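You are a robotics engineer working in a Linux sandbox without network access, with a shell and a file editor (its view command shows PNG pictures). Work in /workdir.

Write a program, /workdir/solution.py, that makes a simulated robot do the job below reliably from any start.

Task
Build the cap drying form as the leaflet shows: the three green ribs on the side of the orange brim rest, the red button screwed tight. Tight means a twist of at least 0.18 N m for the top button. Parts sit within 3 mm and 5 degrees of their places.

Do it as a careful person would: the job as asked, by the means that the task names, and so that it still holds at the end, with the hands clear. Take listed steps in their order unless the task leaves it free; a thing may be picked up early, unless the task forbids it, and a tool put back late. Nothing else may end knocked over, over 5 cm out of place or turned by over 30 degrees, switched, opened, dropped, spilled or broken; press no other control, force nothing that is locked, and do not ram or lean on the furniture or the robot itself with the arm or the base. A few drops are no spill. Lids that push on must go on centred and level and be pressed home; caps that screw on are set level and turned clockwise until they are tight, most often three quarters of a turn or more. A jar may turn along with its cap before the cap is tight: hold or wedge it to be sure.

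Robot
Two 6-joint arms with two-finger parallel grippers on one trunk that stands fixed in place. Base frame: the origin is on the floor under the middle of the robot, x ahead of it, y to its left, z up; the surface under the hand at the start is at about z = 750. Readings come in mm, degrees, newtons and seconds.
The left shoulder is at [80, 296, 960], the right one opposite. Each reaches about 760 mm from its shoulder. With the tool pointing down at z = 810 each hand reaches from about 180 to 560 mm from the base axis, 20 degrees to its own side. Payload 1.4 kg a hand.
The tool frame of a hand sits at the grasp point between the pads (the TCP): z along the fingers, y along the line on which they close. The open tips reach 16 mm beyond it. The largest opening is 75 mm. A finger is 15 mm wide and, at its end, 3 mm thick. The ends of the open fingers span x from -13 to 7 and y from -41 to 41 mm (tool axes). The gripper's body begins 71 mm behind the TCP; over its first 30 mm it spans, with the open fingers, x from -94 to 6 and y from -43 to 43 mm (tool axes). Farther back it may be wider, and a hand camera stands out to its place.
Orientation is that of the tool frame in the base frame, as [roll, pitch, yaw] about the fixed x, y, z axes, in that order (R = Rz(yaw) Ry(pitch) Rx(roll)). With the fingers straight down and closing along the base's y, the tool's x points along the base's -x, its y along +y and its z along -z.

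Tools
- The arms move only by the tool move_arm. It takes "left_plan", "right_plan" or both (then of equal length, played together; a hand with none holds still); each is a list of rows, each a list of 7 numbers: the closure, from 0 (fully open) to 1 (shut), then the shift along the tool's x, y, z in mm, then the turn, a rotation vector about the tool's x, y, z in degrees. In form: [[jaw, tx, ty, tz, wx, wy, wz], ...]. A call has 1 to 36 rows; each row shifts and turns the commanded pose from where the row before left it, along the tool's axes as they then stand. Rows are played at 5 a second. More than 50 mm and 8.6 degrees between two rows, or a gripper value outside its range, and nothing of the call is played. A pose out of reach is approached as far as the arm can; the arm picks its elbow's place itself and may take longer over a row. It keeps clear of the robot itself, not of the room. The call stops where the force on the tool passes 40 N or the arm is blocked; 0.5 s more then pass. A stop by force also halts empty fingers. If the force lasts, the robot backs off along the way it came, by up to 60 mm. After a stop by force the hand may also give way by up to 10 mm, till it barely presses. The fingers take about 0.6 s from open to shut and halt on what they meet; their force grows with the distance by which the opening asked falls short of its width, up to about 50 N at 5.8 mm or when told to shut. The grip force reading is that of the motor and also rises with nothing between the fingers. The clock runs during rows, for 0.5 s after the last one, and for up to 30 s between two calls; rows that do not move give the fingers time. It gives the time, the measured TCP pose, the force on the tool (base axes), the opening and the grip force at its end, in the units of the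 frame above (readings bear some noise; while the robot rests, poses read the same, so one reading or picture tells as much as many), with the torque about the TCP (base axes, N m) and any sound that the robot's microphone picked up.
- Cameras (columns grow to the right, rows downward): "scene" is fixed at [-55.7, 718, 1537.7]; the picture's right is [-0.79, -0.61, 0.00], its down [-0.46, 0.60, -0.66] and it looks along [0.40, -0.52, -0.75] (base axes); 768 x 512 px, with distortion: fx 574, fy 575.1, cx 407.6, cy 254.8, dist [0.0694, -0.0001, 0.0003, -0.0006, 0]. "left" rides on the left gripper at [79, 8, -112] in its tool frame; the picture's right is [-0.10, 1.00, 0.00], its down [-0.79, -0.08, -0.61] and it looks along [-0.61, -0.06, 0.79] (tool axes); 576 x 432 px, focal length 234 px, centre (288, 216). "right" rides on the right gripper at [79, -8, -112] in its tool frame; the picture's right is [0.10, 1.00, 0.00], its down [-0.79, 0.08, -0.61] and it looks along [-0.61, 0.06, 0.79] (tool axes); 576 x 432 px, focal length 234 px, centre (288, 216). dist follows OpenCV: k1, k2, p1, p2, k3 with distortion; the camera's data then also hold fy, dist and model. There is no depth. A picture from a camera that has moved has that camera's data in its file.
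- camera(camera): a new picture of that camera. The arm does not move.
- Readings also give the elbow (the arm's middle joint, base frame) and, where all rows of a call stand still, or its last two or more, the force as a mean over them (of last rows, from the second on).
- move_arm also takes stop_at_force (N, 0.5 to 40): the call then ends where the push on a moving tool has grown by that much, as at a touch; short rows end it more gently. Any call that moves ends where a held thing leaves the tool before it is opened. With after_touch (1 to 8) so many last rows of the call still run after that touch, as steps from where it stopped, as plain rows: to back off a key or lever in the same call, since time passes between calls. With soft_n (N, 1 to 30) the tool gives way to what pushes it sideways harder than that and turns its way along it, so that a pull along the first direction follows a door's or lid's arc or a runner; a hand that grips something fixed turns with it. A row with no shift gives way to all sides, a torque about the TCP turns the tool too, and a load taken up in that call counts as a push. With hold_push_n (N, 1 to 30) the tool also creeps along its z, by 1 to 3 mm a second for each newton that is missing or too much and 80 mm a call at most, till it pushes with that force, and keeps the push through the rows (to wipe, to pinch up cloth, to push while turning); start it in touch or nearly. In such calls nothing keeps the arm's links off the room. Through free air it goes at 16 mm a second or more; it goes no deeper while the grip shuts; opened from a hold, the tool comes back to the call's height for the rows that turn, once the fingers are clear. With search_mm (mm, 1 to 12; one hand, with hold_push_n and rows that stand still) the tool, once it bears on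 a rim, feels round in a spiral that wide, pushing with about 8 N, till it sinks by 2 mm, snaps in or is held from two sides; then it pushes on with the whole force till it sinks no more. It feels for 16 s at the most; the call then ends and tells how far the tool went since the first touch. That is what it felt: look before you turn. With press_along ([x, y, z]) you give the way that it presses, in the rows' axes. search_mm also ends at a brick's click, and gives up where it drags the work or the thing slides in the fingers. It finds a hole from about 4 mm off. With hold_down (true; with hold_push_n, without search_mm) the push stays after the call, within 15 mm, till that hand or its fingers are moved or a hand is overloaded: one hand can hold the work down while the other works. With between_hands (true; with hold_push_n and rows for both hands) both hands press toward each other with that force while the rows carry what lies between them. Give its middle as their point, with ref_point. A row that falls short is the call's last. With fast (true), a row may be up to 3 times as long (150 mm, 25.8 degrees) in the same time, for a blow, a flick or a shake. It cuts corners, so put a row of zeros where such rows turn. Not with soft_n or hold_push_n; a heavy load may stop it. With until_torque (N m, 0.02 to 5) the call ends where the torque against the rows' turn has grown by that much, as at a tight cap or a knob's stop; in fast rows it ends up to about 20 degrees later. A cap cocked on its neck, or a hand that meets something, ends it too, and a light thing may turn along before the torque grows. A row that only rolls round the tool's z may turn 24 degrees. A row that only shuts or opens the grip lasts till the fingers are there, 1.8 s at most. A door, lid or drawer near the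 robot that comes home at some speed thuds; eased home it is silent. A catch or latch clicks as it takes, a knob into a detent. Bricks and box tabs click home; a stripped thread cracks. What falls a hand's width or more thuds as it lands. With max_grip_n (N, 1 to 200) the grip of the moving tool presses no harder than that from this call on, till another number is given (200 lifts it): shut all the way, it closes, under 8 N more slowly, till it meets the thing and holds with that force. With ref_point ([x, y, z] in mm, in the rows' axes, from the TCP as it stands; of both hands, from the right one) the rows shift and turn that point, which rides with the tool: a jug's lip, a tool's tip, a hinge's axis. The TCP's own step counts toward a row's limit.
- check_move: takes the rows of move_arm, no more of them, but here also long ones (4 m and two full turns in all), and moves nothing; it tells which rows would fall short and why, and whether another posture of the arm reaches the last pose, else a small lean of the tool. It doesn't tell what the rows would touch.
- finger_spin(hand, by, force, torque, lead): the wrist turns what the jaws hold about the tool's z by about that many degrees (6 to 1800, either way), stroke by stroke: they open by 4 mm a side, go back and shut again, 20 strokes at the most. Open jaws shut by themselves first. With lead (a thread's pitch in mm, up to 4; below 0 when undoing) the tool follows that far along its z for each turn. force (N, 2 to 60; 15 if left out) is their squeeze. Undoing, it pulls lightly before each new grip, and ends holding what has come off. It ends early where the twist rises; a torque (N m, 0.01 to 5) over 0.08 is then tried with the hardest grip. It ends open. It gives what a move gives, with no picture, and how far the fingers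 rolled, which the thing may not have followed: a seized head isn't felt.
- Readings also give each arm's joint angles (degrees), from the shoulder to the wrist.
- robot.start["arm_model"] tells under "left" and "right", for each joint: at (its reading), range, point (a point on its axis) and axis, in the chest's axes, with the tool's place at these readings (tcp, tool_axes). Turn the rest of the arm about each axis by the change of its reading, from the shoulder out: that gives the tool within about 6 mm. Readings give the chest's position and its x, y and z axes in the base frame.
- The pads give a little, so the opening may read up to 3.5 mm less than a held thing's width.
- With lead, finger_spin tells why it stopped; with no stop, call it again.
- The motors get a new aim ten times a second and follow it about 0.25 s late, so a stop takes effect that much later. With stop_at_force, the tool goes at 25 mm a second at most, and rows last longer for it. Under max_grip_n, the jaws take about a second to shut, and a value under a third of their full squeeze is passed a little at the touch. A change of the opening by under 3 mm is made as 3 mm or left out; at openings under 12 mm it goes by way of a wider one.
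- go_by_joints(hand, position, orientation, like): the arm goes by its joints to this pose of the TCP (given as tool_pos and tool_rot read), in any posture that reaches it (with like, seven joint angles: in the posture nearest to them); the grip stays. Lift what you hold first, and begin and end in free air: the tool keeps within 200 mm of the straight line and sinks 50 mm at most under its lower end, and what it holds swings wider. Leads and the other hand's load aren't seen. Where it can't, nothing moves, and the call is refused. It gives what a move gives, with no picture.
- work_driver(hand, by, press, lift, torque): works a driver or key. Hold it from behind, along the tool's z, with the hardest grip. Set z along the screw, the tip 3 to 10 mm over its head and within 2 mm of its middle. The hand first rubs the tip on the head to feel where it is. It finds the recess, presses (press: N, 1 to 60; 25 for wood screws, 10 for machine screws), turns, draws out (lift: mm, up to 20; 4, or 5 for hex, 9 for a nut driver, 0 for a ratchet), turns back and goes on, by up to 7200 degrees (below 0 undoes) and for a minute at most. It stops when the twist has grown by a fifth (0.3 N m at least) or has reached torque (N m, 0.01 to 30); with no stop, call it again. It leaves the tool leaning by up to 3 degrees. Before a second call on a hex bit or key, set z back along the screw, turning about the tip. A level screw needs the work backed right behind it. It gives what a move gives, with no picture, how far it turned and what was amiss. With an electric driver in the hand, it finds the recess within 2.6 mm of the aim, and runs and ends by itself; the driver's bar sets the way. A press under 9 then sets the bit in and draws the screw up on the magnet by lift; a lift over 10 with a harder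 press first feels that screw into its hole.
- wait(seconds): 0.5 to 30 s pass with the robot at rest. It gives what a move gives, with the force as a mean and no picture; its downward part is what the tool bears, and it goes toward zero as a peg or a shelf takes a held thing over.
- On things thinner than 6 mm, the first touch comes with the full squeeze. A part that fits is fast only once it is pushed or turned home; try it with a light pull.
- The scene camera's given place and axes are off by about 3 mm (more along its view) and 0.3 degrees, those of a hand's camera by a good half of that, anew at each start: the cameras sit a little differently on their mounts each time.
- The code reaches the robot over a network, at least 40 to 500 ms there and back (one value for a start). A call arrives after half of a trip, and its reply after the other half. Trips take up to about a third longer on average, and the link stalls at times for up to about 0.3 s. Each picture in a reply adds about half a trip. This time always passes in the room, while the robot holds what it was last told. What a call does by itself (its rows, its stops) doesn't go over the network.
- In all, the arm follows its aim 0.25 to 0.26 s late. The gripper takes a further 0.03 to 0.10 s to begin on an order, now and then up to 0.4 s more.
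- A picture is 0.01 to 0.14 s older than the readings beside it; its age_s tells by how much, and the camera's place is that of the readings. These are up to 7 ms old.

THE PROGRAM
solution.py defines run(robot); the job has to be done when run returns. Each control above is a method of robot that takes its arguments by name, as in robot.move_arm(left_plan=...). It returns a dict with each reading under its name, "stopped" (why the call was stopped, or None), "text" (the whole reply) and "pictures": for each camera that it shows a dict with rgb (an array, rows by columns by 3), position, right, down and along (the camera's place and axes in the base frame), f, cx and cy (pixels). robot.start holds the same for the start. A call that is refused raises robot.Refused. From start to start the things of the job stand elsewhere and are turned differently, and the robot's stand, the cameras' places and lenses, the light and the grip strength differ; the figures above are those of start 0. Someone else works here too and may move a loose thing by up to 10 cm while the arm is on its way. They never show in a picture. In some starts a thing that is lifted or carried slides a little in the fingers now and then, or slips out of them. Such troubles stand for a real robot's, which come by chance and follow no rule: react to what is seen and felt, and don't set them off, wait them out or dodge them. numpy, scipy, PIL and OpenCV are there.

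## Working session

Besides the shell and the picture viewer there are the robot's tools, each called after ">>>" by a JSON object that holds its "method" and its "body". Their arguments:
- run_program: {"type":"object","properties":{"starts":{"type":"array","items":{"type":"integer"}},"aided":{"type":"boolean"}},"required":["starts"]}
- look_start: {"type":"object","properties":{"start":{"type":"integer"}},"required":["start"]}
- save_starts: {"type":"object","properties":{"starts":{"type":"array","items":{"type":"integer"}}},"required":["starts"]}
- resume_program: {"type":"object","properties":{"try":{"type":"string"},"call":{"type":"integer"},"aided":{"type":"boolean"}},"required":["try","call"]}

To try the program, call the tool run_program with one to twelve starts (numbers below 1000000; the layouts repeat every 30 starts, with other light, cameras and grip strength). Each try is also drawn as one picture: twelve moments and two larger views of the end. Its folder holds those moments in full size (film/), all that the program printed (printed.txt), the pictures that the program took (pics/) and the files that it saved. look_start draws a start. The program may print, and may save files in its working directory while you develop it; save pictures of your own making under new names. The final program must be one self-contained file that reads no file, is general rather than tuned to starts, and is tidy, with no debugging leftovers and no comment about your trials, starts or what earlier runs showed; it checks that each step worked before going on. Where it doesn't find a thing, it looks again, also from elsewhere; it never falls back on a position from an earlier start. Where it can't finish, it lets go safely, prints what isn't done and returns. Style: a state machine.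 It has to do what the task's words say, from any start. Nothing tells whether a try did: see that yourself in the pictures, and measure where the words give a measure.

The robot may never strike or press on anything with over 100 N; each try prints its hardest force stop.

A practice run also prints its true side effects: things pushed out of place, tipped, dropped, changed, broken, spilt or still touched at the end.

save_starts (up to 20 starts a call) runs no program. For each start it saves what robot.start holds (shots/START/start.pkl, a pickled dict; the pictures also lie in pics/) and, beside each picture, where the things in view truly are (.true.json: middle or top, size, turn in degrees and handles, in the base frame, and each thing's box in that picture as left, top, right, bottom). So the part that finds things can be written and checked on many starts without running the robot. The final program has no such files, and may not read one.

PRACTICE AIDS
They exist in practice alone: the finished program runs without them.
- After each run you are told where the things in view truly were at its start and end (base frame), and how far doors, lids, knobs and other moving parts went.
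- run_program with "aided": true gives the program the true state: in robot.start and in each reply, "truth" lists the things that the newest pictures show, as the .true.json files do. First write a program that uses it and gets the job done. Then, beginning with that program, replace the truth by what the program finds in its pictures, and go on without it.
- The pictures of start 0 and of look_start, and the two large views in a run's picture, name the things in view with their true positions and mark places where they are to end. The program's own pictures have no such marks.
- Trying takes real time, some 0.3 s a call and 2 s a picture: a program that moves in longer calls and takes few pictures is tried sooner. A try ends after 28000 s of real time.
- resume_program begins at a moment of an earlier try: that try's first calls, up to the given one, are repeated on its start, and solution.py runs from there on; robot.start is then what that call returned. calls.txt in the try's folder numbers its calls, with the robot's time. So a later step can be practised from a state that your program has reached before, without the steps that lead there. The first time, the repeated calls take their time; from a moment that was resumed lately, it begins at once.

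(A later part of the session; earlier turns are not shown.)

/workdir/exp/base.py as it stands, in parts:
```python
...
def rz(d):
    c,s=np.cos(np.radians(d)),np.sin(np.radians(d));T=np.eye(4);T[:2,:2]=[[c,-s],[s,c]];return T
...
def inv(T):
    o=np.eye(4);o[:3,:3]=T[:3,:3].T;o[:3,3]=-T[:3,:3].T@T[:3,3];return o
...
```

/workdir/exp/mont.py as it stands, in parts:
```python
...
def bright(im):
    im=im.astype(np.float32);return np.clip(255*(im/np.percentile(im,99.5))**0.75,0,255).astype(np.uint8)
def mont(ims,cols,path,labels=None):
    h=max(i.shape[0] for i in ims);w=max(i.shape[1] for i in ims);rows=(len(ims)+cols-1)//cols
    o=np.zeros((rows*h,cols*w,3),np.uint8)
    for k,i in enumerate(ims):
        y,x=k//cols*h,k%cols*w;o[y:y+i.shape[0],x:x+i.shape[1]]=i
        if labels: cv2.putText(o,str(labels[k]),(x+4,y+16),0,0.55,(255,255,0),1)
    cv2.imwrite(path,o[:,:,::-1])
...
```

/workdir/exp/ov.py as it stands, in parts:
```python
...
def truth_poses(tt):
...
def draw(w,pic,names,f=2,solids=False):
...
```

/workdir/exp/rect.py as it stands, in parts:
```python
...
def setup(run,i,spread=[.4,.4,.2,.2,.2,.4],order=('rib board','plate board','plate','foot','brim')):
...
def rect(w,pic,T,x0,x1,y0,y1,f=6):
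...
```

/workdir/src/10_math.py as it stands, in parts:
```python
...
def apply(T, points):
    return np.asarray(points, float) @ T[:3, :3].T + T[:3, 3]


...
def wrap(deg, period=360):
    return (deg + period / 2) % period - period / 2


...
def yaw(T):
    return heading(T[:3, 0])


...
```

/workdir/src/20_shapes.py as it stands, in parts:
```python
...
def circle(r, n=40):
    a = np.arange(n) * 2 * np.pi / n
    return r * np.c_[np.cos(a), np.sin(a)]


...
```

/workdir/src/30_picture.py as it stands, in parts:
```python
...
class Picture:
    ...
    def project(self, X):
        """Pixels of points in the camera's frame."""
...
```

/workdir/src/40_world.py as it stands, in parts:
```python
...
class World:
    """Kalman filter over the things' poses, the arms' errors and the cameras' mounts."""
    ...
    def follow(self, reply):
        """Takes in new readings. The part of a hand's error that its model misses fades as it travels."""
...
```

View /workdir/v/a.png

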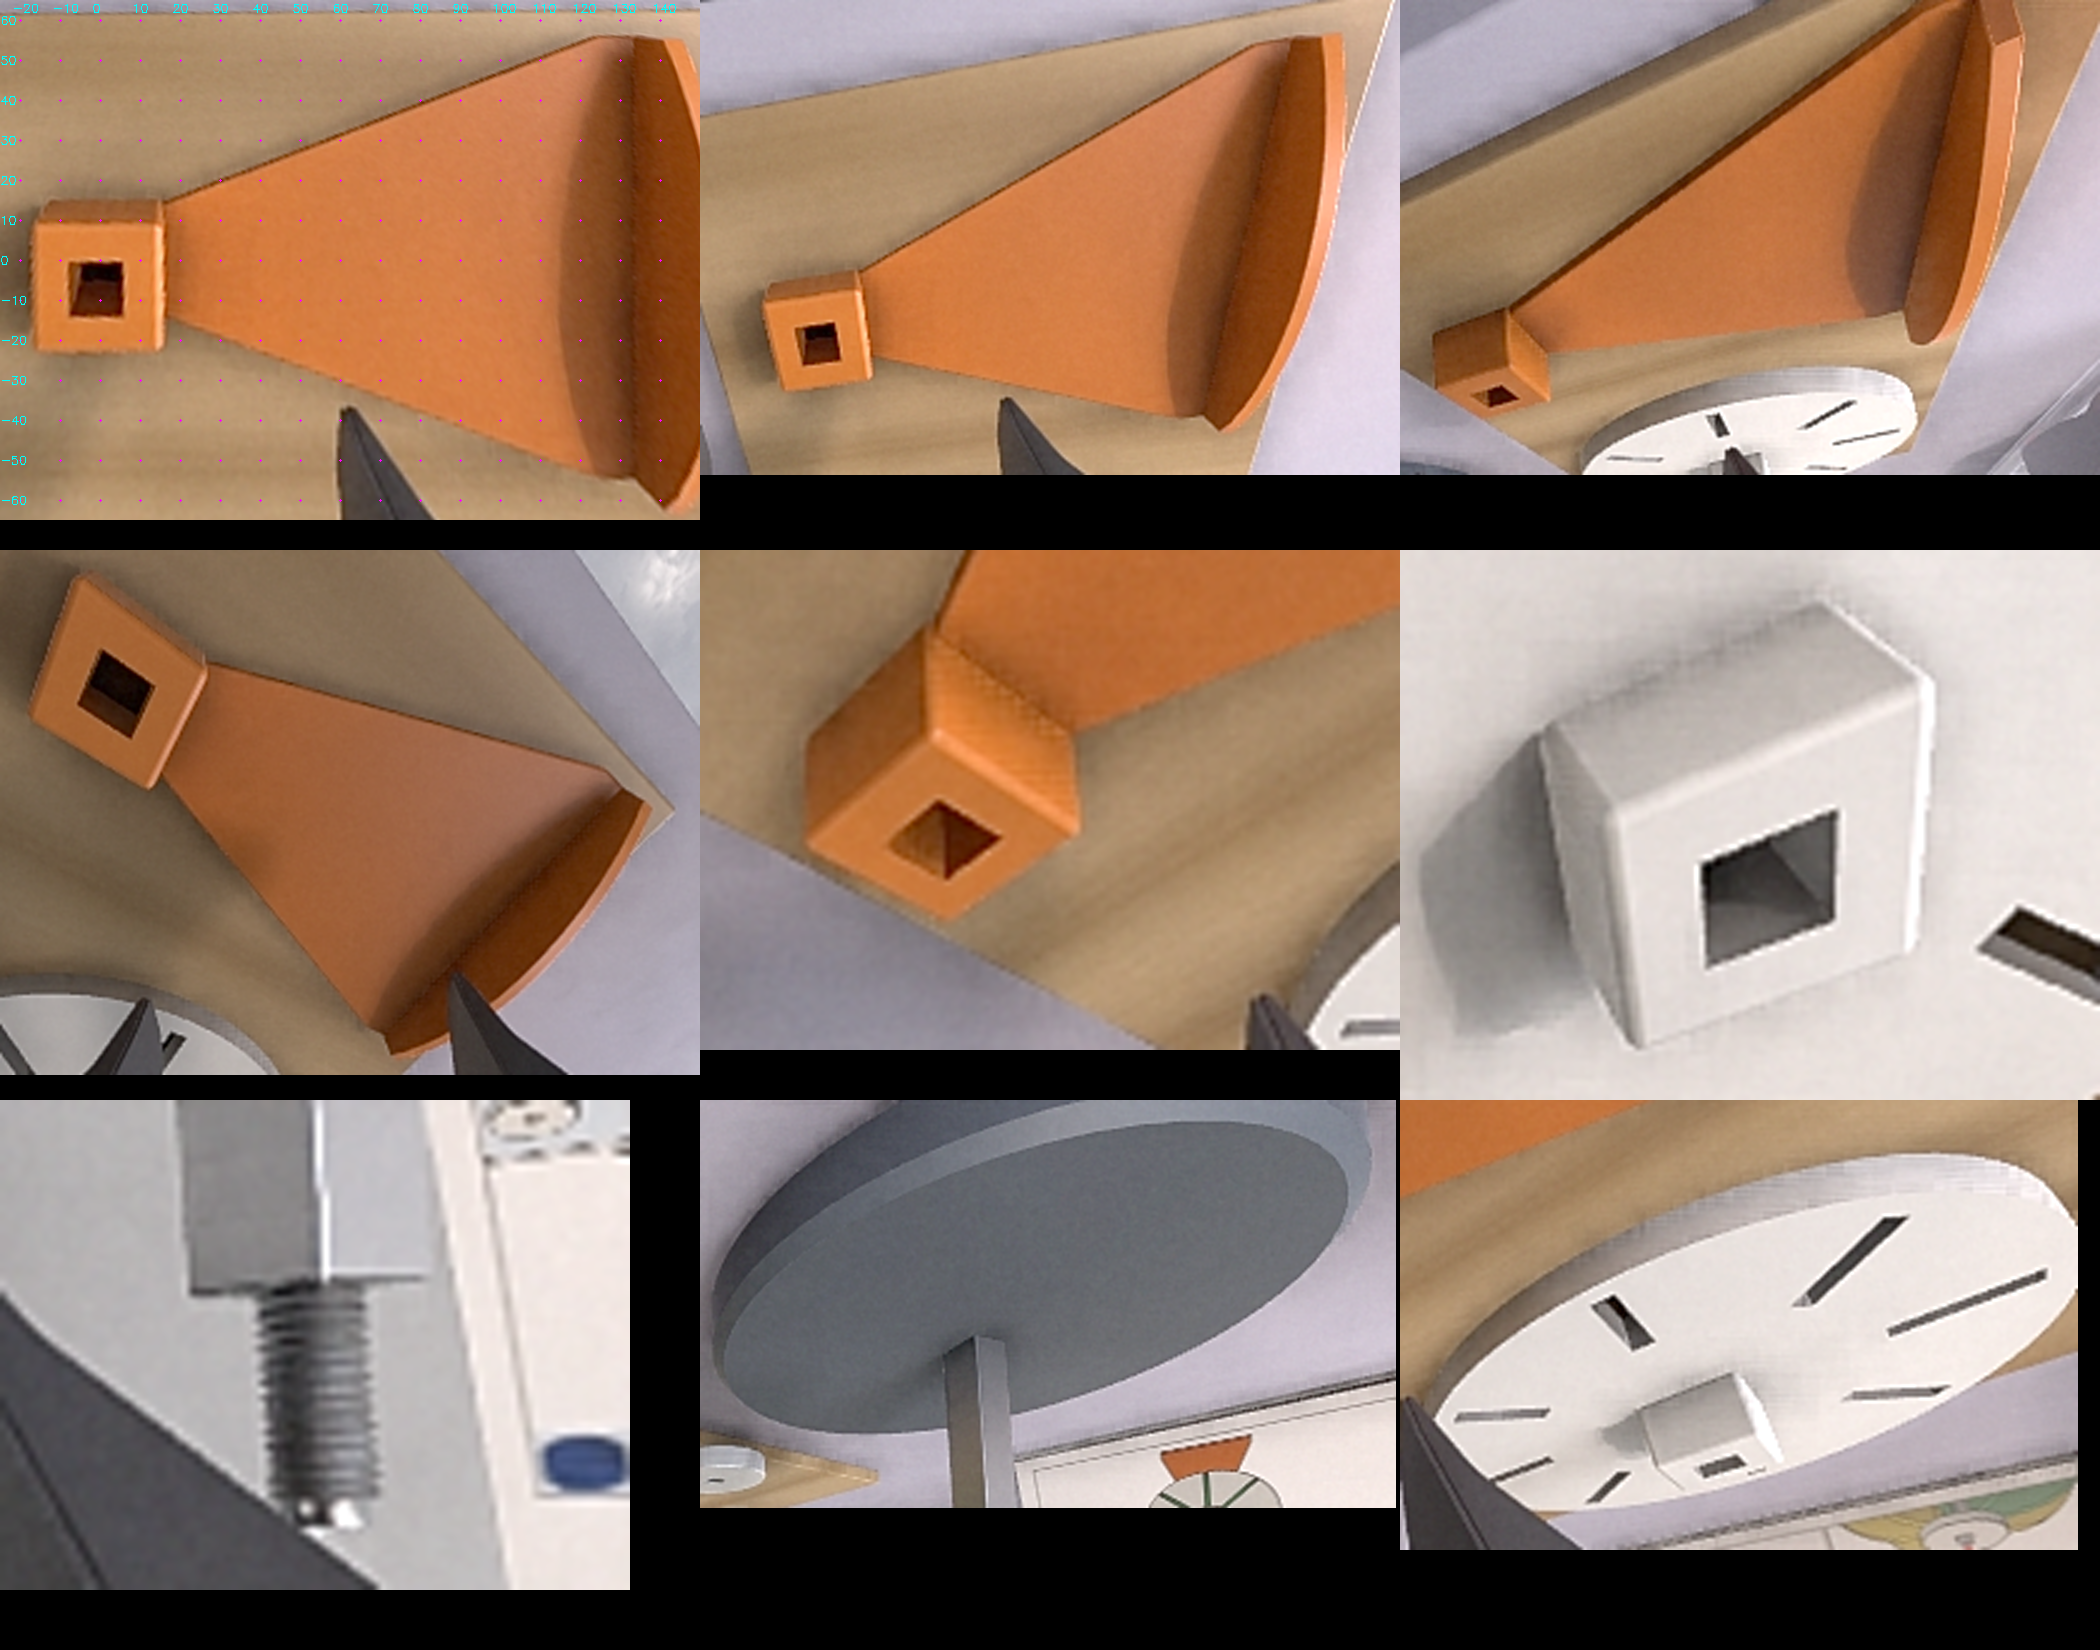

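```bash
cd /workdir; cat > exp/gr.py <<'E'
__name__='x';exec(open('/workdir/exp/rect.py').read())
d=pickle.load(open('runs/008_start1/log.pkl','rb'));st=pickle.load(open('shots/1/start.pkl','rb'))
ims=[]
for i in (0,1,2):
    p=d['pics'][i];w=World(st);w.follow(p['r']);pic=Picture(p['cam'],p['pic'])
    im=draw(w,pic,[],2,len(sys.argv)>1)
    for u in range(0,576,20):
        for v in range(0,432,20): cv2.circle(im,(2*u+1,2*v+1),1,(255,0,255),-1)
        cv2.putText(im,str(u),(2*u-10,315),0,.35,(0,255,255))
    for v in range(0,432,20): cv2.putText(im,str(v),(150,2*v+4),0,.35,(0,255,255))
    ims.append(im[300:,150:1000]);print(w.width,w.mount['right'])
for i in (15,17,19):
    w,pic=setup('008_start1',i);im=draw(w,pic,[],4,len(sys.argv)>1)
    ims.append(im[560:1300,600:1450])
mont(ims,3,'v/a.png')
E
python3 exp/gr.py 1 | head -12
```

```text
{'left': 75.0, 'right': 75.0} [[   0.1    -0.79   -0.61   78.12]
 [   1.      0.08    0.06   -7.43]
 [   0.     -0.61    0.79 -112.62]
 [   0.      0.      0.      1.  ]]
{'left': 75.0, 'right': 34.2} [[   0.1    -0.79   -0.61   78.12]
 [   1.      0.08    0.06   -7.43]
 [   0.     -0.61    0.79 -112.62]
 [   0.      0.      0.      1.  ]]
{'left': 75.0, 'right': 5.3} [[   0.1    -0.79   -0.61   78.12]
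 [   1.      0.08    0.06   -7.43]
 [   0.     -0.61    0.79 -112.62]
 [   0.      0.      0.      1.  ]]
```

View /workdir/v/a.png

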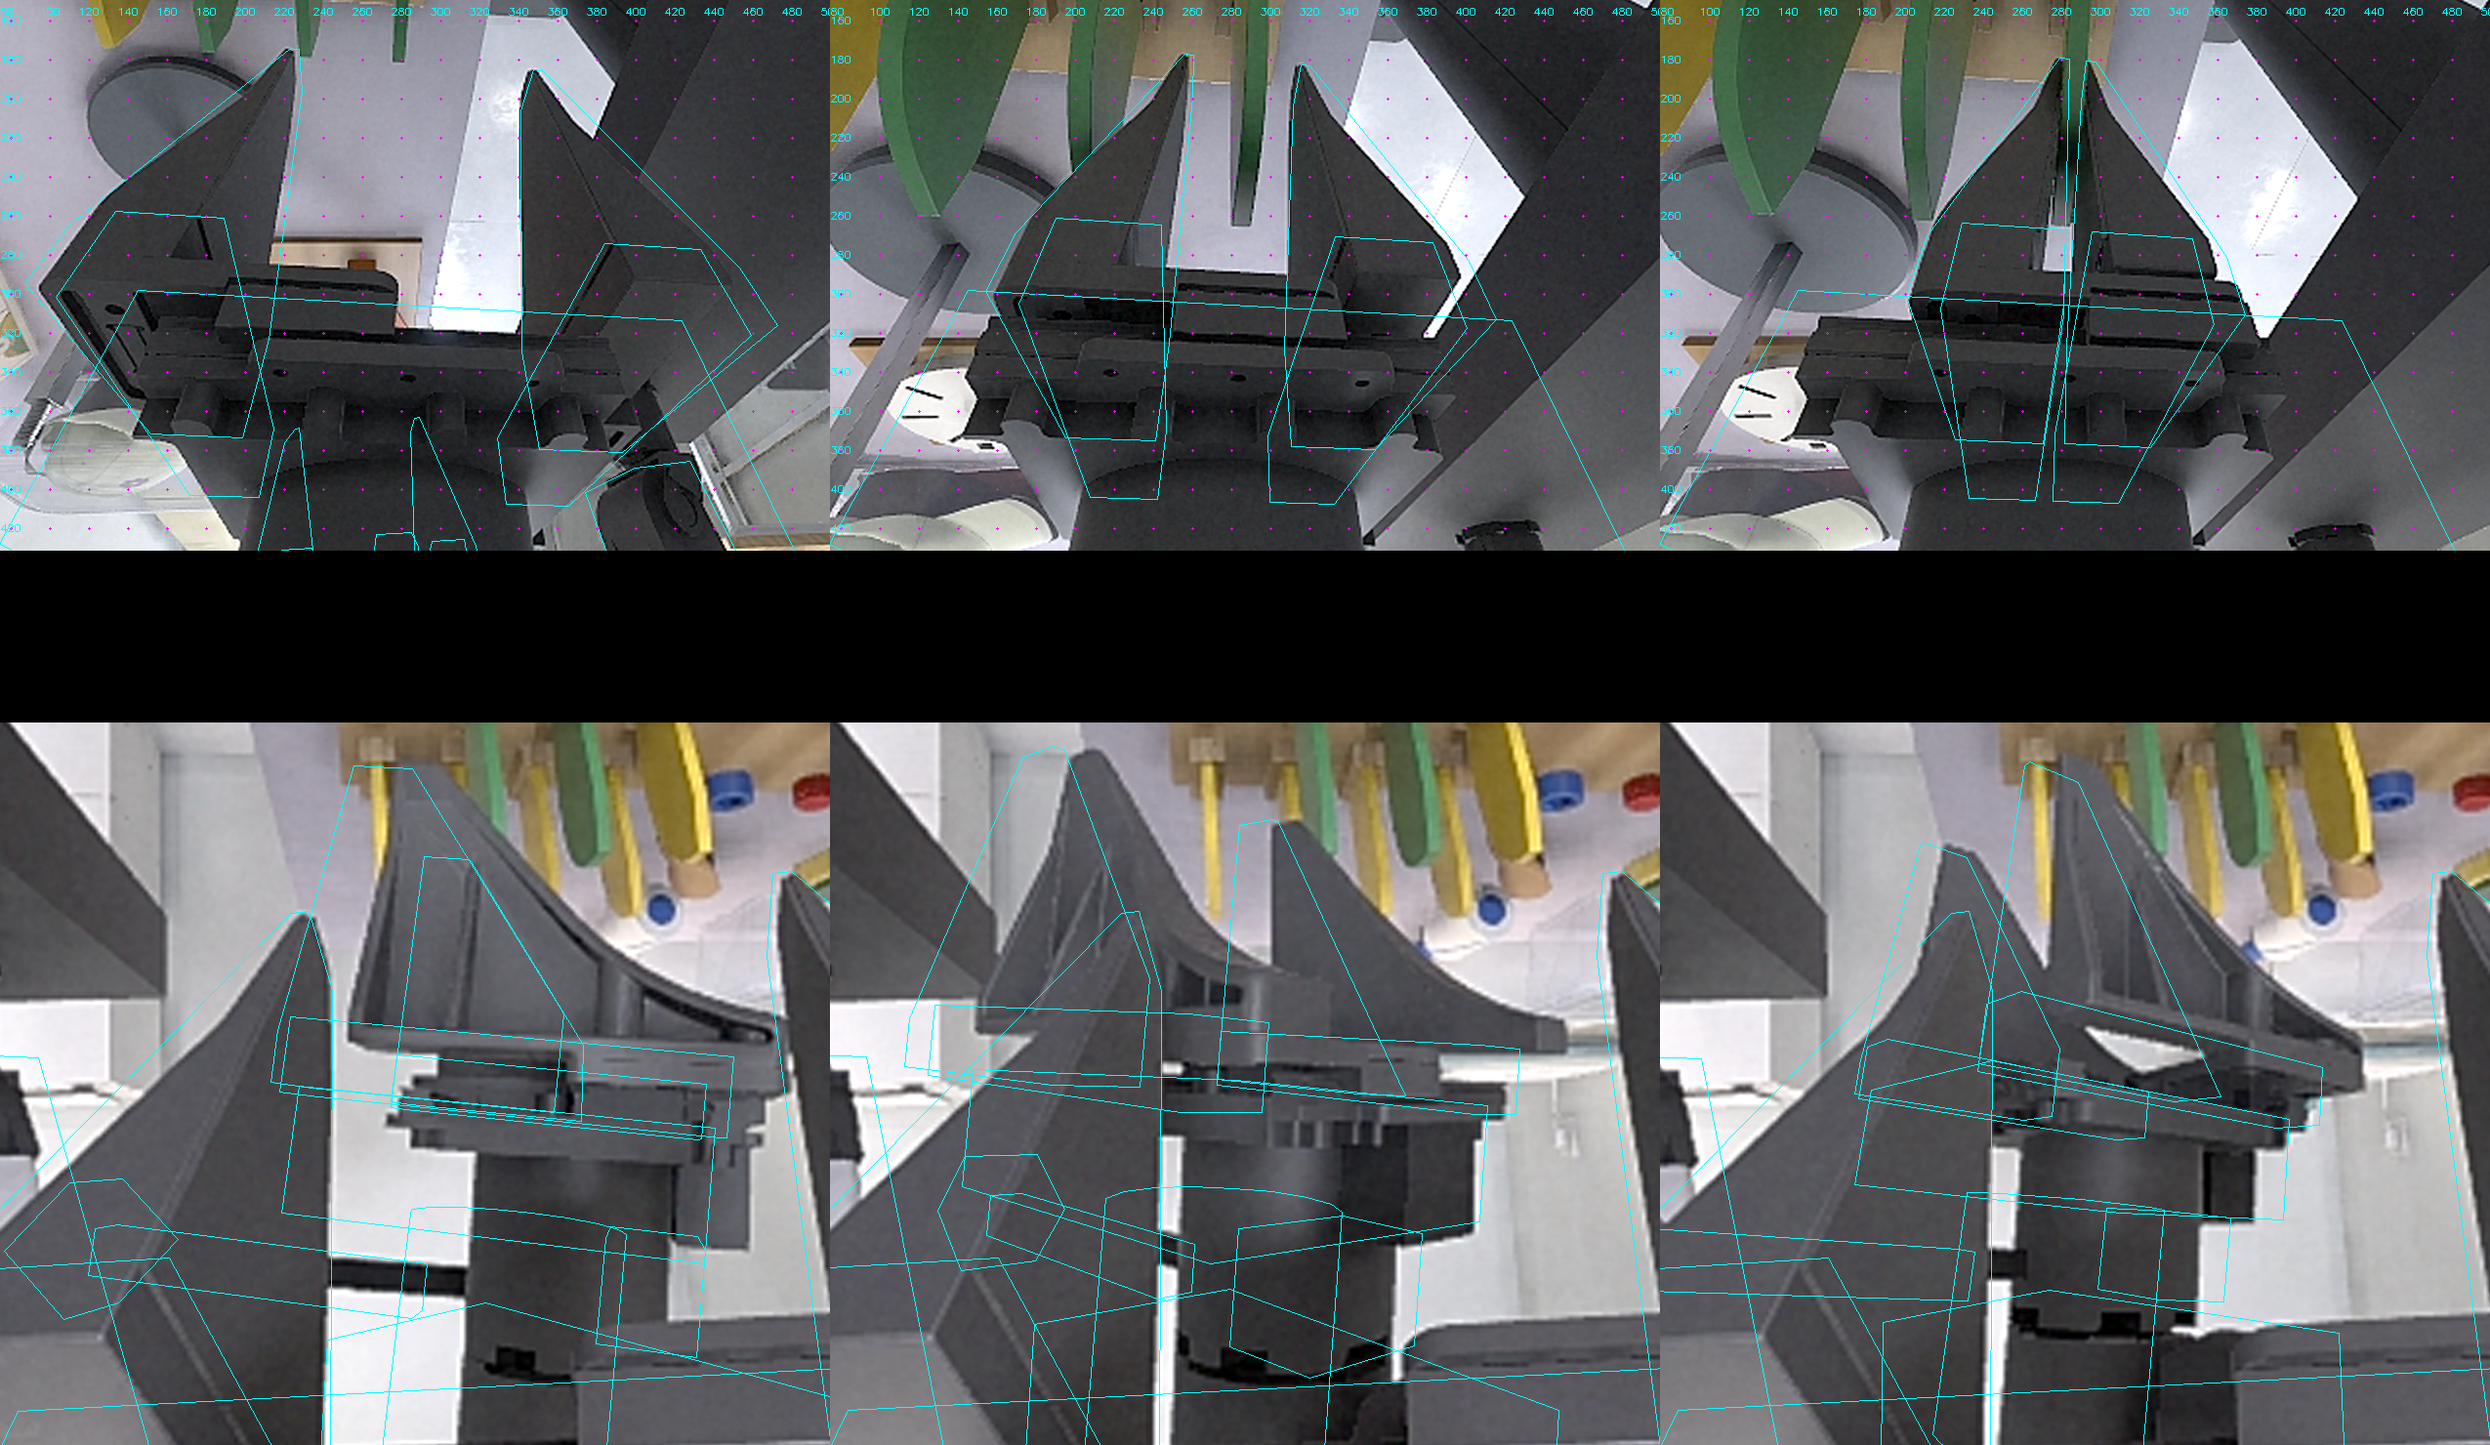

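```bash
cd /workdir; cat > /tmp/a.py <<'E'
__name__='x';exec(open('/workdir/exp/rect.py').read())
ims=[];lab=[]
for s in range(0,30,2):
    d=pickle.load(open(f'/workdir/shots/{s}/start.pkl','rb'));tt=json.load(open(f'/workdir/shots/{s}/pics/000_scene.true.json'))['things']
    P=truth_poses(tt);w=World(d);pic=Picture('scene',d['pictures']['scene'])
    T=P['rib board']@rz(90)
    xs,ys=np.meshgrid(np.arange(450,-350,-2.),np.arange(900,-500,-2.),indexing='ij');Q=np.stack([xs,ys,0*xs],-1)
    im=cv2.remap(bright(pic.raw),np.float32(pic.project(apply(inv(pic.given)@T,Q))),None,cv2.INTER_LINEAR)
    for x in range(-300,450,100):
        for y in range(-400,900,100): cv2.circle(im,((900-y)//2,(450-x)//2),2,(255,0,255) if x and y else (0,255,255),-1)
    ims.append(im);lab.append((s,T[:2,3].tolist()))
mont(ims,3,'v/a.png',lab)
E
python3 /tmp/a.py
```

```text
Traceback (most recent call last):
  File "/tmp/a.py", line 6, in <module>
    T=P['rib board']@rz(90)
      ~^^^^^^^^^^^^^
KeyError: 'rib board'
```

View /workdir/v/a.png

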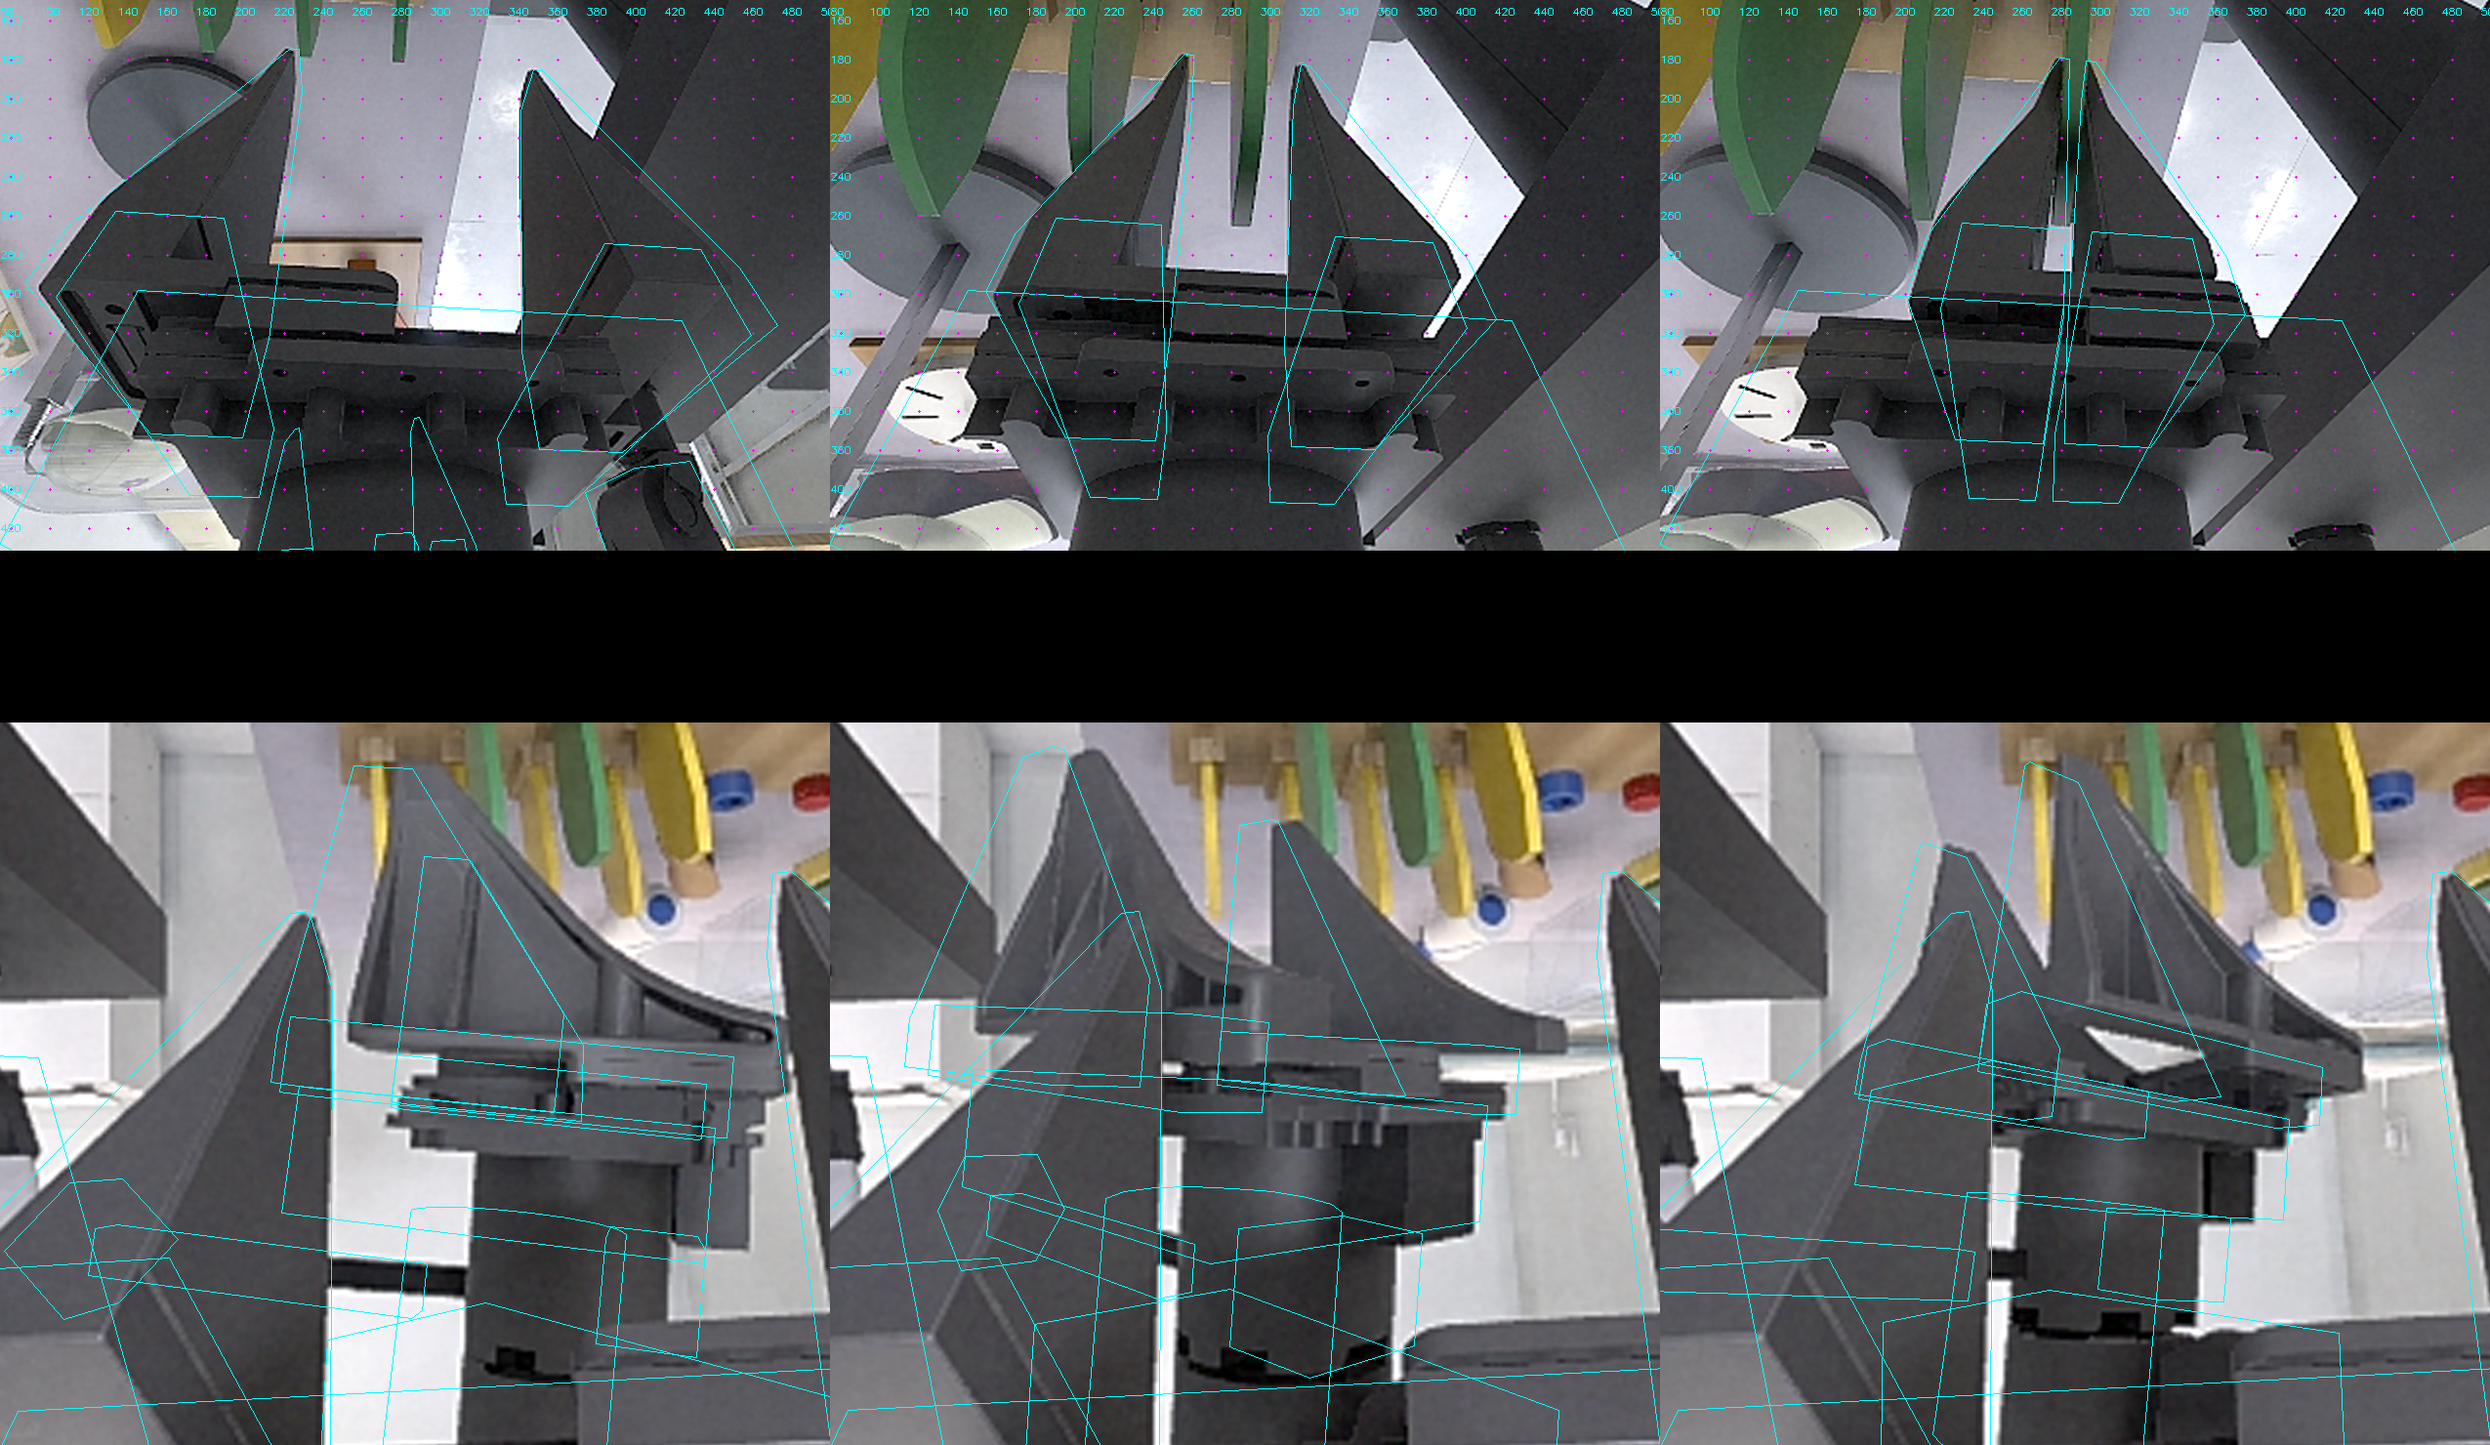

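```bash
cd /workdir; cat >> exp/ov.py <<'E'
def all_truth(s):
    out=[]
    for c in ('scene','left','right'):
        for t in json.load(open(f'/workdir/shots/{s}/pics/000_{c}.true.json'))['things']:
            if not any(u['name']==t['name'] and np.linalg.norm(np.subtract(u['centre'],t['centre']))<3 for u in out): out.append(t)
    return out
E
cat > /tmp/a.py <<'E'
__name__='x';exec(open('/workdir/exp/rect.py').read())
ims=[];lab=[]
for s in range(30):
    d=pickle.load(open(f'/workdir/shots/{s}/start.pkl','rb'));tt=all_truth(s)
    P=truth_poses(tt);w=World(d);pic=Picture('scene',d['pictures']['scene'])
    if 'rib board' not in P: print(s,list(P));continue
    T=P['rib board']@rz(90)
    print(s,len(P),T[:2,3],round(yaw(T)),{n:np.r_[(inv(T)@P[n])[:2,3],wrap(yaw(P[n])-yaw(T))].round().astype(int).tolist() for n in ('foot','plate board','plate','brim','sleeve','collar','disc','button') if n in P})
    if s%2: continue
    xs,ys=np.meshgrid(np.arange(450,-350,-2.5),np.arange(900,-500,-2.5),indexing='ij');Q=np.stack([xs,ys,0*xs],-1)
    im=cv2.remap(bright(pic.raw),np.float32(pic.project(apply(inv(pic.given)@T,Q))),None,cv2.INTER_LINEAR)
    for x in range(-300,450,100):
        for y in range(-400,900,100): cv2.circle(im,(int((900-y)/2.5),int((450-x)/2.5)),2,(255,0,255) if x and y else (0,255,255),-1)
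    ims.append(im);lab.append((s,T[:2,3].tolist()))
mont(ims[:12],3,'v/a.png',lab)
E
python3 /tmp/a.py | tr -d "' "
```

```text
016[422.36.]1{foot:[14,229,104],plate:[74,471,-92],brim:[-97,415,88],sleeve:[106,-34,-165],collar:[142,27,-90],disc:[55,75,-2],button:[48,-86,109]}
116[460.-170.]0{foot:[20,226,16],plate:[44,458,-88],brim:[-123,392,92],sleeve:[132,-6,48],collar:[82,-81,-96],disc:[41,83,16],button:[143,-82,-90]}
216[527.-158.]-2{foot:[-60,233,-87],plate:[70,464,-89],brim:[-98,398,91],sleeve:[46,-53,-144],collar:[104,67,148],disc:[104,-28,-90],button:[142,-82,-90]}
316[360.-120.]0{foot:[-32,247,-61],plate:[87,489,-90],brim:[-136,586,-75],sleeve:[143,82,-90],collar:[93,-88,-23],disc:[80,-19,-54],button:[34,59,63]}
415[460.-120.]0{foot:[4,242,-133],plate:[74,478,-90],brim:[-95,438,90],sleeve:[152,-63,5],disc:[84,73,85],button:[57,-59,7]}
5[foot,sleeve,brim,collar,plate,disc,green0,green1,green2,yellow3,yellow4,yellow5,yellow6,yellow7,button,plateboard]
615[410.-170.]0{foot:[111,244,90],plate:[94,486,-7],brim:[-85,391,99],sleeve:[62,27,-76],disc:[159,-43,-157],button:[33,-32,68]}
716[460.-170.]0{foot:[19,244,160],plate:[88,489,-86],brim:[-77,418,94],sleeve:[60,78,-147],collar:[44,-75,89],disc:[67,-8,25],button:[157,64,-164]}
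8[foot,sleeve,brim,collar,plate,disc,green0,green1,green2,yellow3,yellow4,yellow5,yellow6,yellow7,button]
916[510.-170.]0{foot:[84,237,-99],plate:[66,472,-90],brim:[-103,412,90],sleeve:[46,-63,-33],collar:[37,-6,94],disc:[105,-28,-90],button:[75,45,-48]}
1016[460.-20.]0{foot:[49,228,57],plate:[73,489,-89],brim:[-167,639,-58],sleeve:[148,-34,-21],collar:[121,-86,-155],disc:[69,30,163],button:[31,-86,156]}
1116[460.-64.]4{foot:[-21,239,-129],plate:[91,478,-92],brim:[-163,461,24],sleeve:[31,-67,-161],collar:[138,-12,-148],disc:[70,21,26],button:[143,-81,-90]}
1216[411.39.]2{foot:[-30,216,89],plate:[75,464,-92],brim:[-88,344,88],sleeve:[70,44,-133],collar:[145,56,-111],disc:[73,-41,-26],button:[144,-45,-177]}
13[foot,sleeve,brim,collar,plate,disc,green0,green1,green2,yellow3,yellow4,yellow5,yellow6,yellow7,button]
1416[410.-120.]0{foot:[65,241,-179],plate:[79,469,-72],brim:[-114,380,85],sleeve:[143,82,-90],collar:[43,-91,-98],disc:[149,-49,-48],button:[58,30,55]}
1516[460.-20.]0{foot:[-19,229,-142],plate:[92,501,90],brim:[-84,430,106],sleeve:[85,59,117],collar:[143,26,-90],disc:[105,-28,-90],button:[47,-9,-97]}
1616[460.-170.]0{foot:[99,251,-102],plate:[70,471,-92],brim:[-181,525,-42],sleeve:[117,77,-42],collar:[143,26,-90],disc:[144,-62,173],button:[48,-16,-81]}
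17[foot,sleeve,brim,collar,plate,disc,green0,green1,green2,yellow3,yellow4,yellow5,yellow6,yellow7,button]
18[foot,sleeve,brim,collar,plate,disc,green0,green1,green2,yellow3,yellow4,yellow5,yellow6,yellow7,button]
1916[408.-113.]-2{foot:[65,229,79],plate:[52,479,-88],brim:[-114,411,92],sleeve:[33,9,-139],collar:[93,32,-67],disc:[105,-27,-90],button:[144,-81,-90]}
2016[467.-164.]-2{foot:[6,235,-76],plate:[60,481,-89],brim:[-108,416,91],sleeve:[147,72,-170],collar:[61,45,135],disc:[71,-25,-71],button:[142,4,102]}
2116[460.-170.]0{foot:[-48,236,-30],plate:[93,482,-88],brim:[-160,412,24],sleeve:[42,-81,-18],collar:[143,26,-90],disc:[126,-61,-122],button:[86,57,80]}
2216[360.-120.]0{foot:[24,243,-110],plate:[80,488,-89],brim:[-88,424,91],sleeve:[143,82,-90],collar:[84,-56,-11],disc:[78,42,-53],button:[155,-65,-36]}
23[foot,sleeve,brim,collar,plate,disc,green0,green1,green2,yellow3,yellow4,yellow5,yellow6,yellow7,button]
2416[460.-170.]0{foot:[-7,222,107],plate:[95,473,-90],brim:[-156,416,8],sleeve:[34,8,-80],collar:[143,26,-90],disc:[145,-49,-58],button:[89,61,12]}
2516[457.-118.]-3{foot:[0,244,102],plate:[70,488,-90],brim:[-111,414,87],sleeve:[142,83,-90],collar:[80,51,160],disc:[141,-27,-53],button:[27,-91,90]}
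26[foot,sleeve,brim,collar,plate,disc,green0,green1,green2,yellow3,yellow4,yellow5,yellow6,yellow7,button]
2716[360.-120.]0{foot:[100,262,102],plate:[57,472,-89],brim:[-117,430,84],sleeve:[143,82,-90],collar:[80,-87,11],disc:[117,24,-93],button:[48,63,-40]}
2816[360.-120.]0{foot:[6,217,-158],plate:[40,456,-90],brim:[-128,394,90],sleeve:[87,69,-2],collar:[159,2,38],disc:[75,3,107],button:[67,-84,-39]}
2916[360.-120.]0{foot:[33,236,-100],plate:[69,470,-90],brim:[-177,404,-3],sleeve:[101,77,109],collar:[159,30,95],disc:[143,-41,108],button:[37,48,-64]}
```

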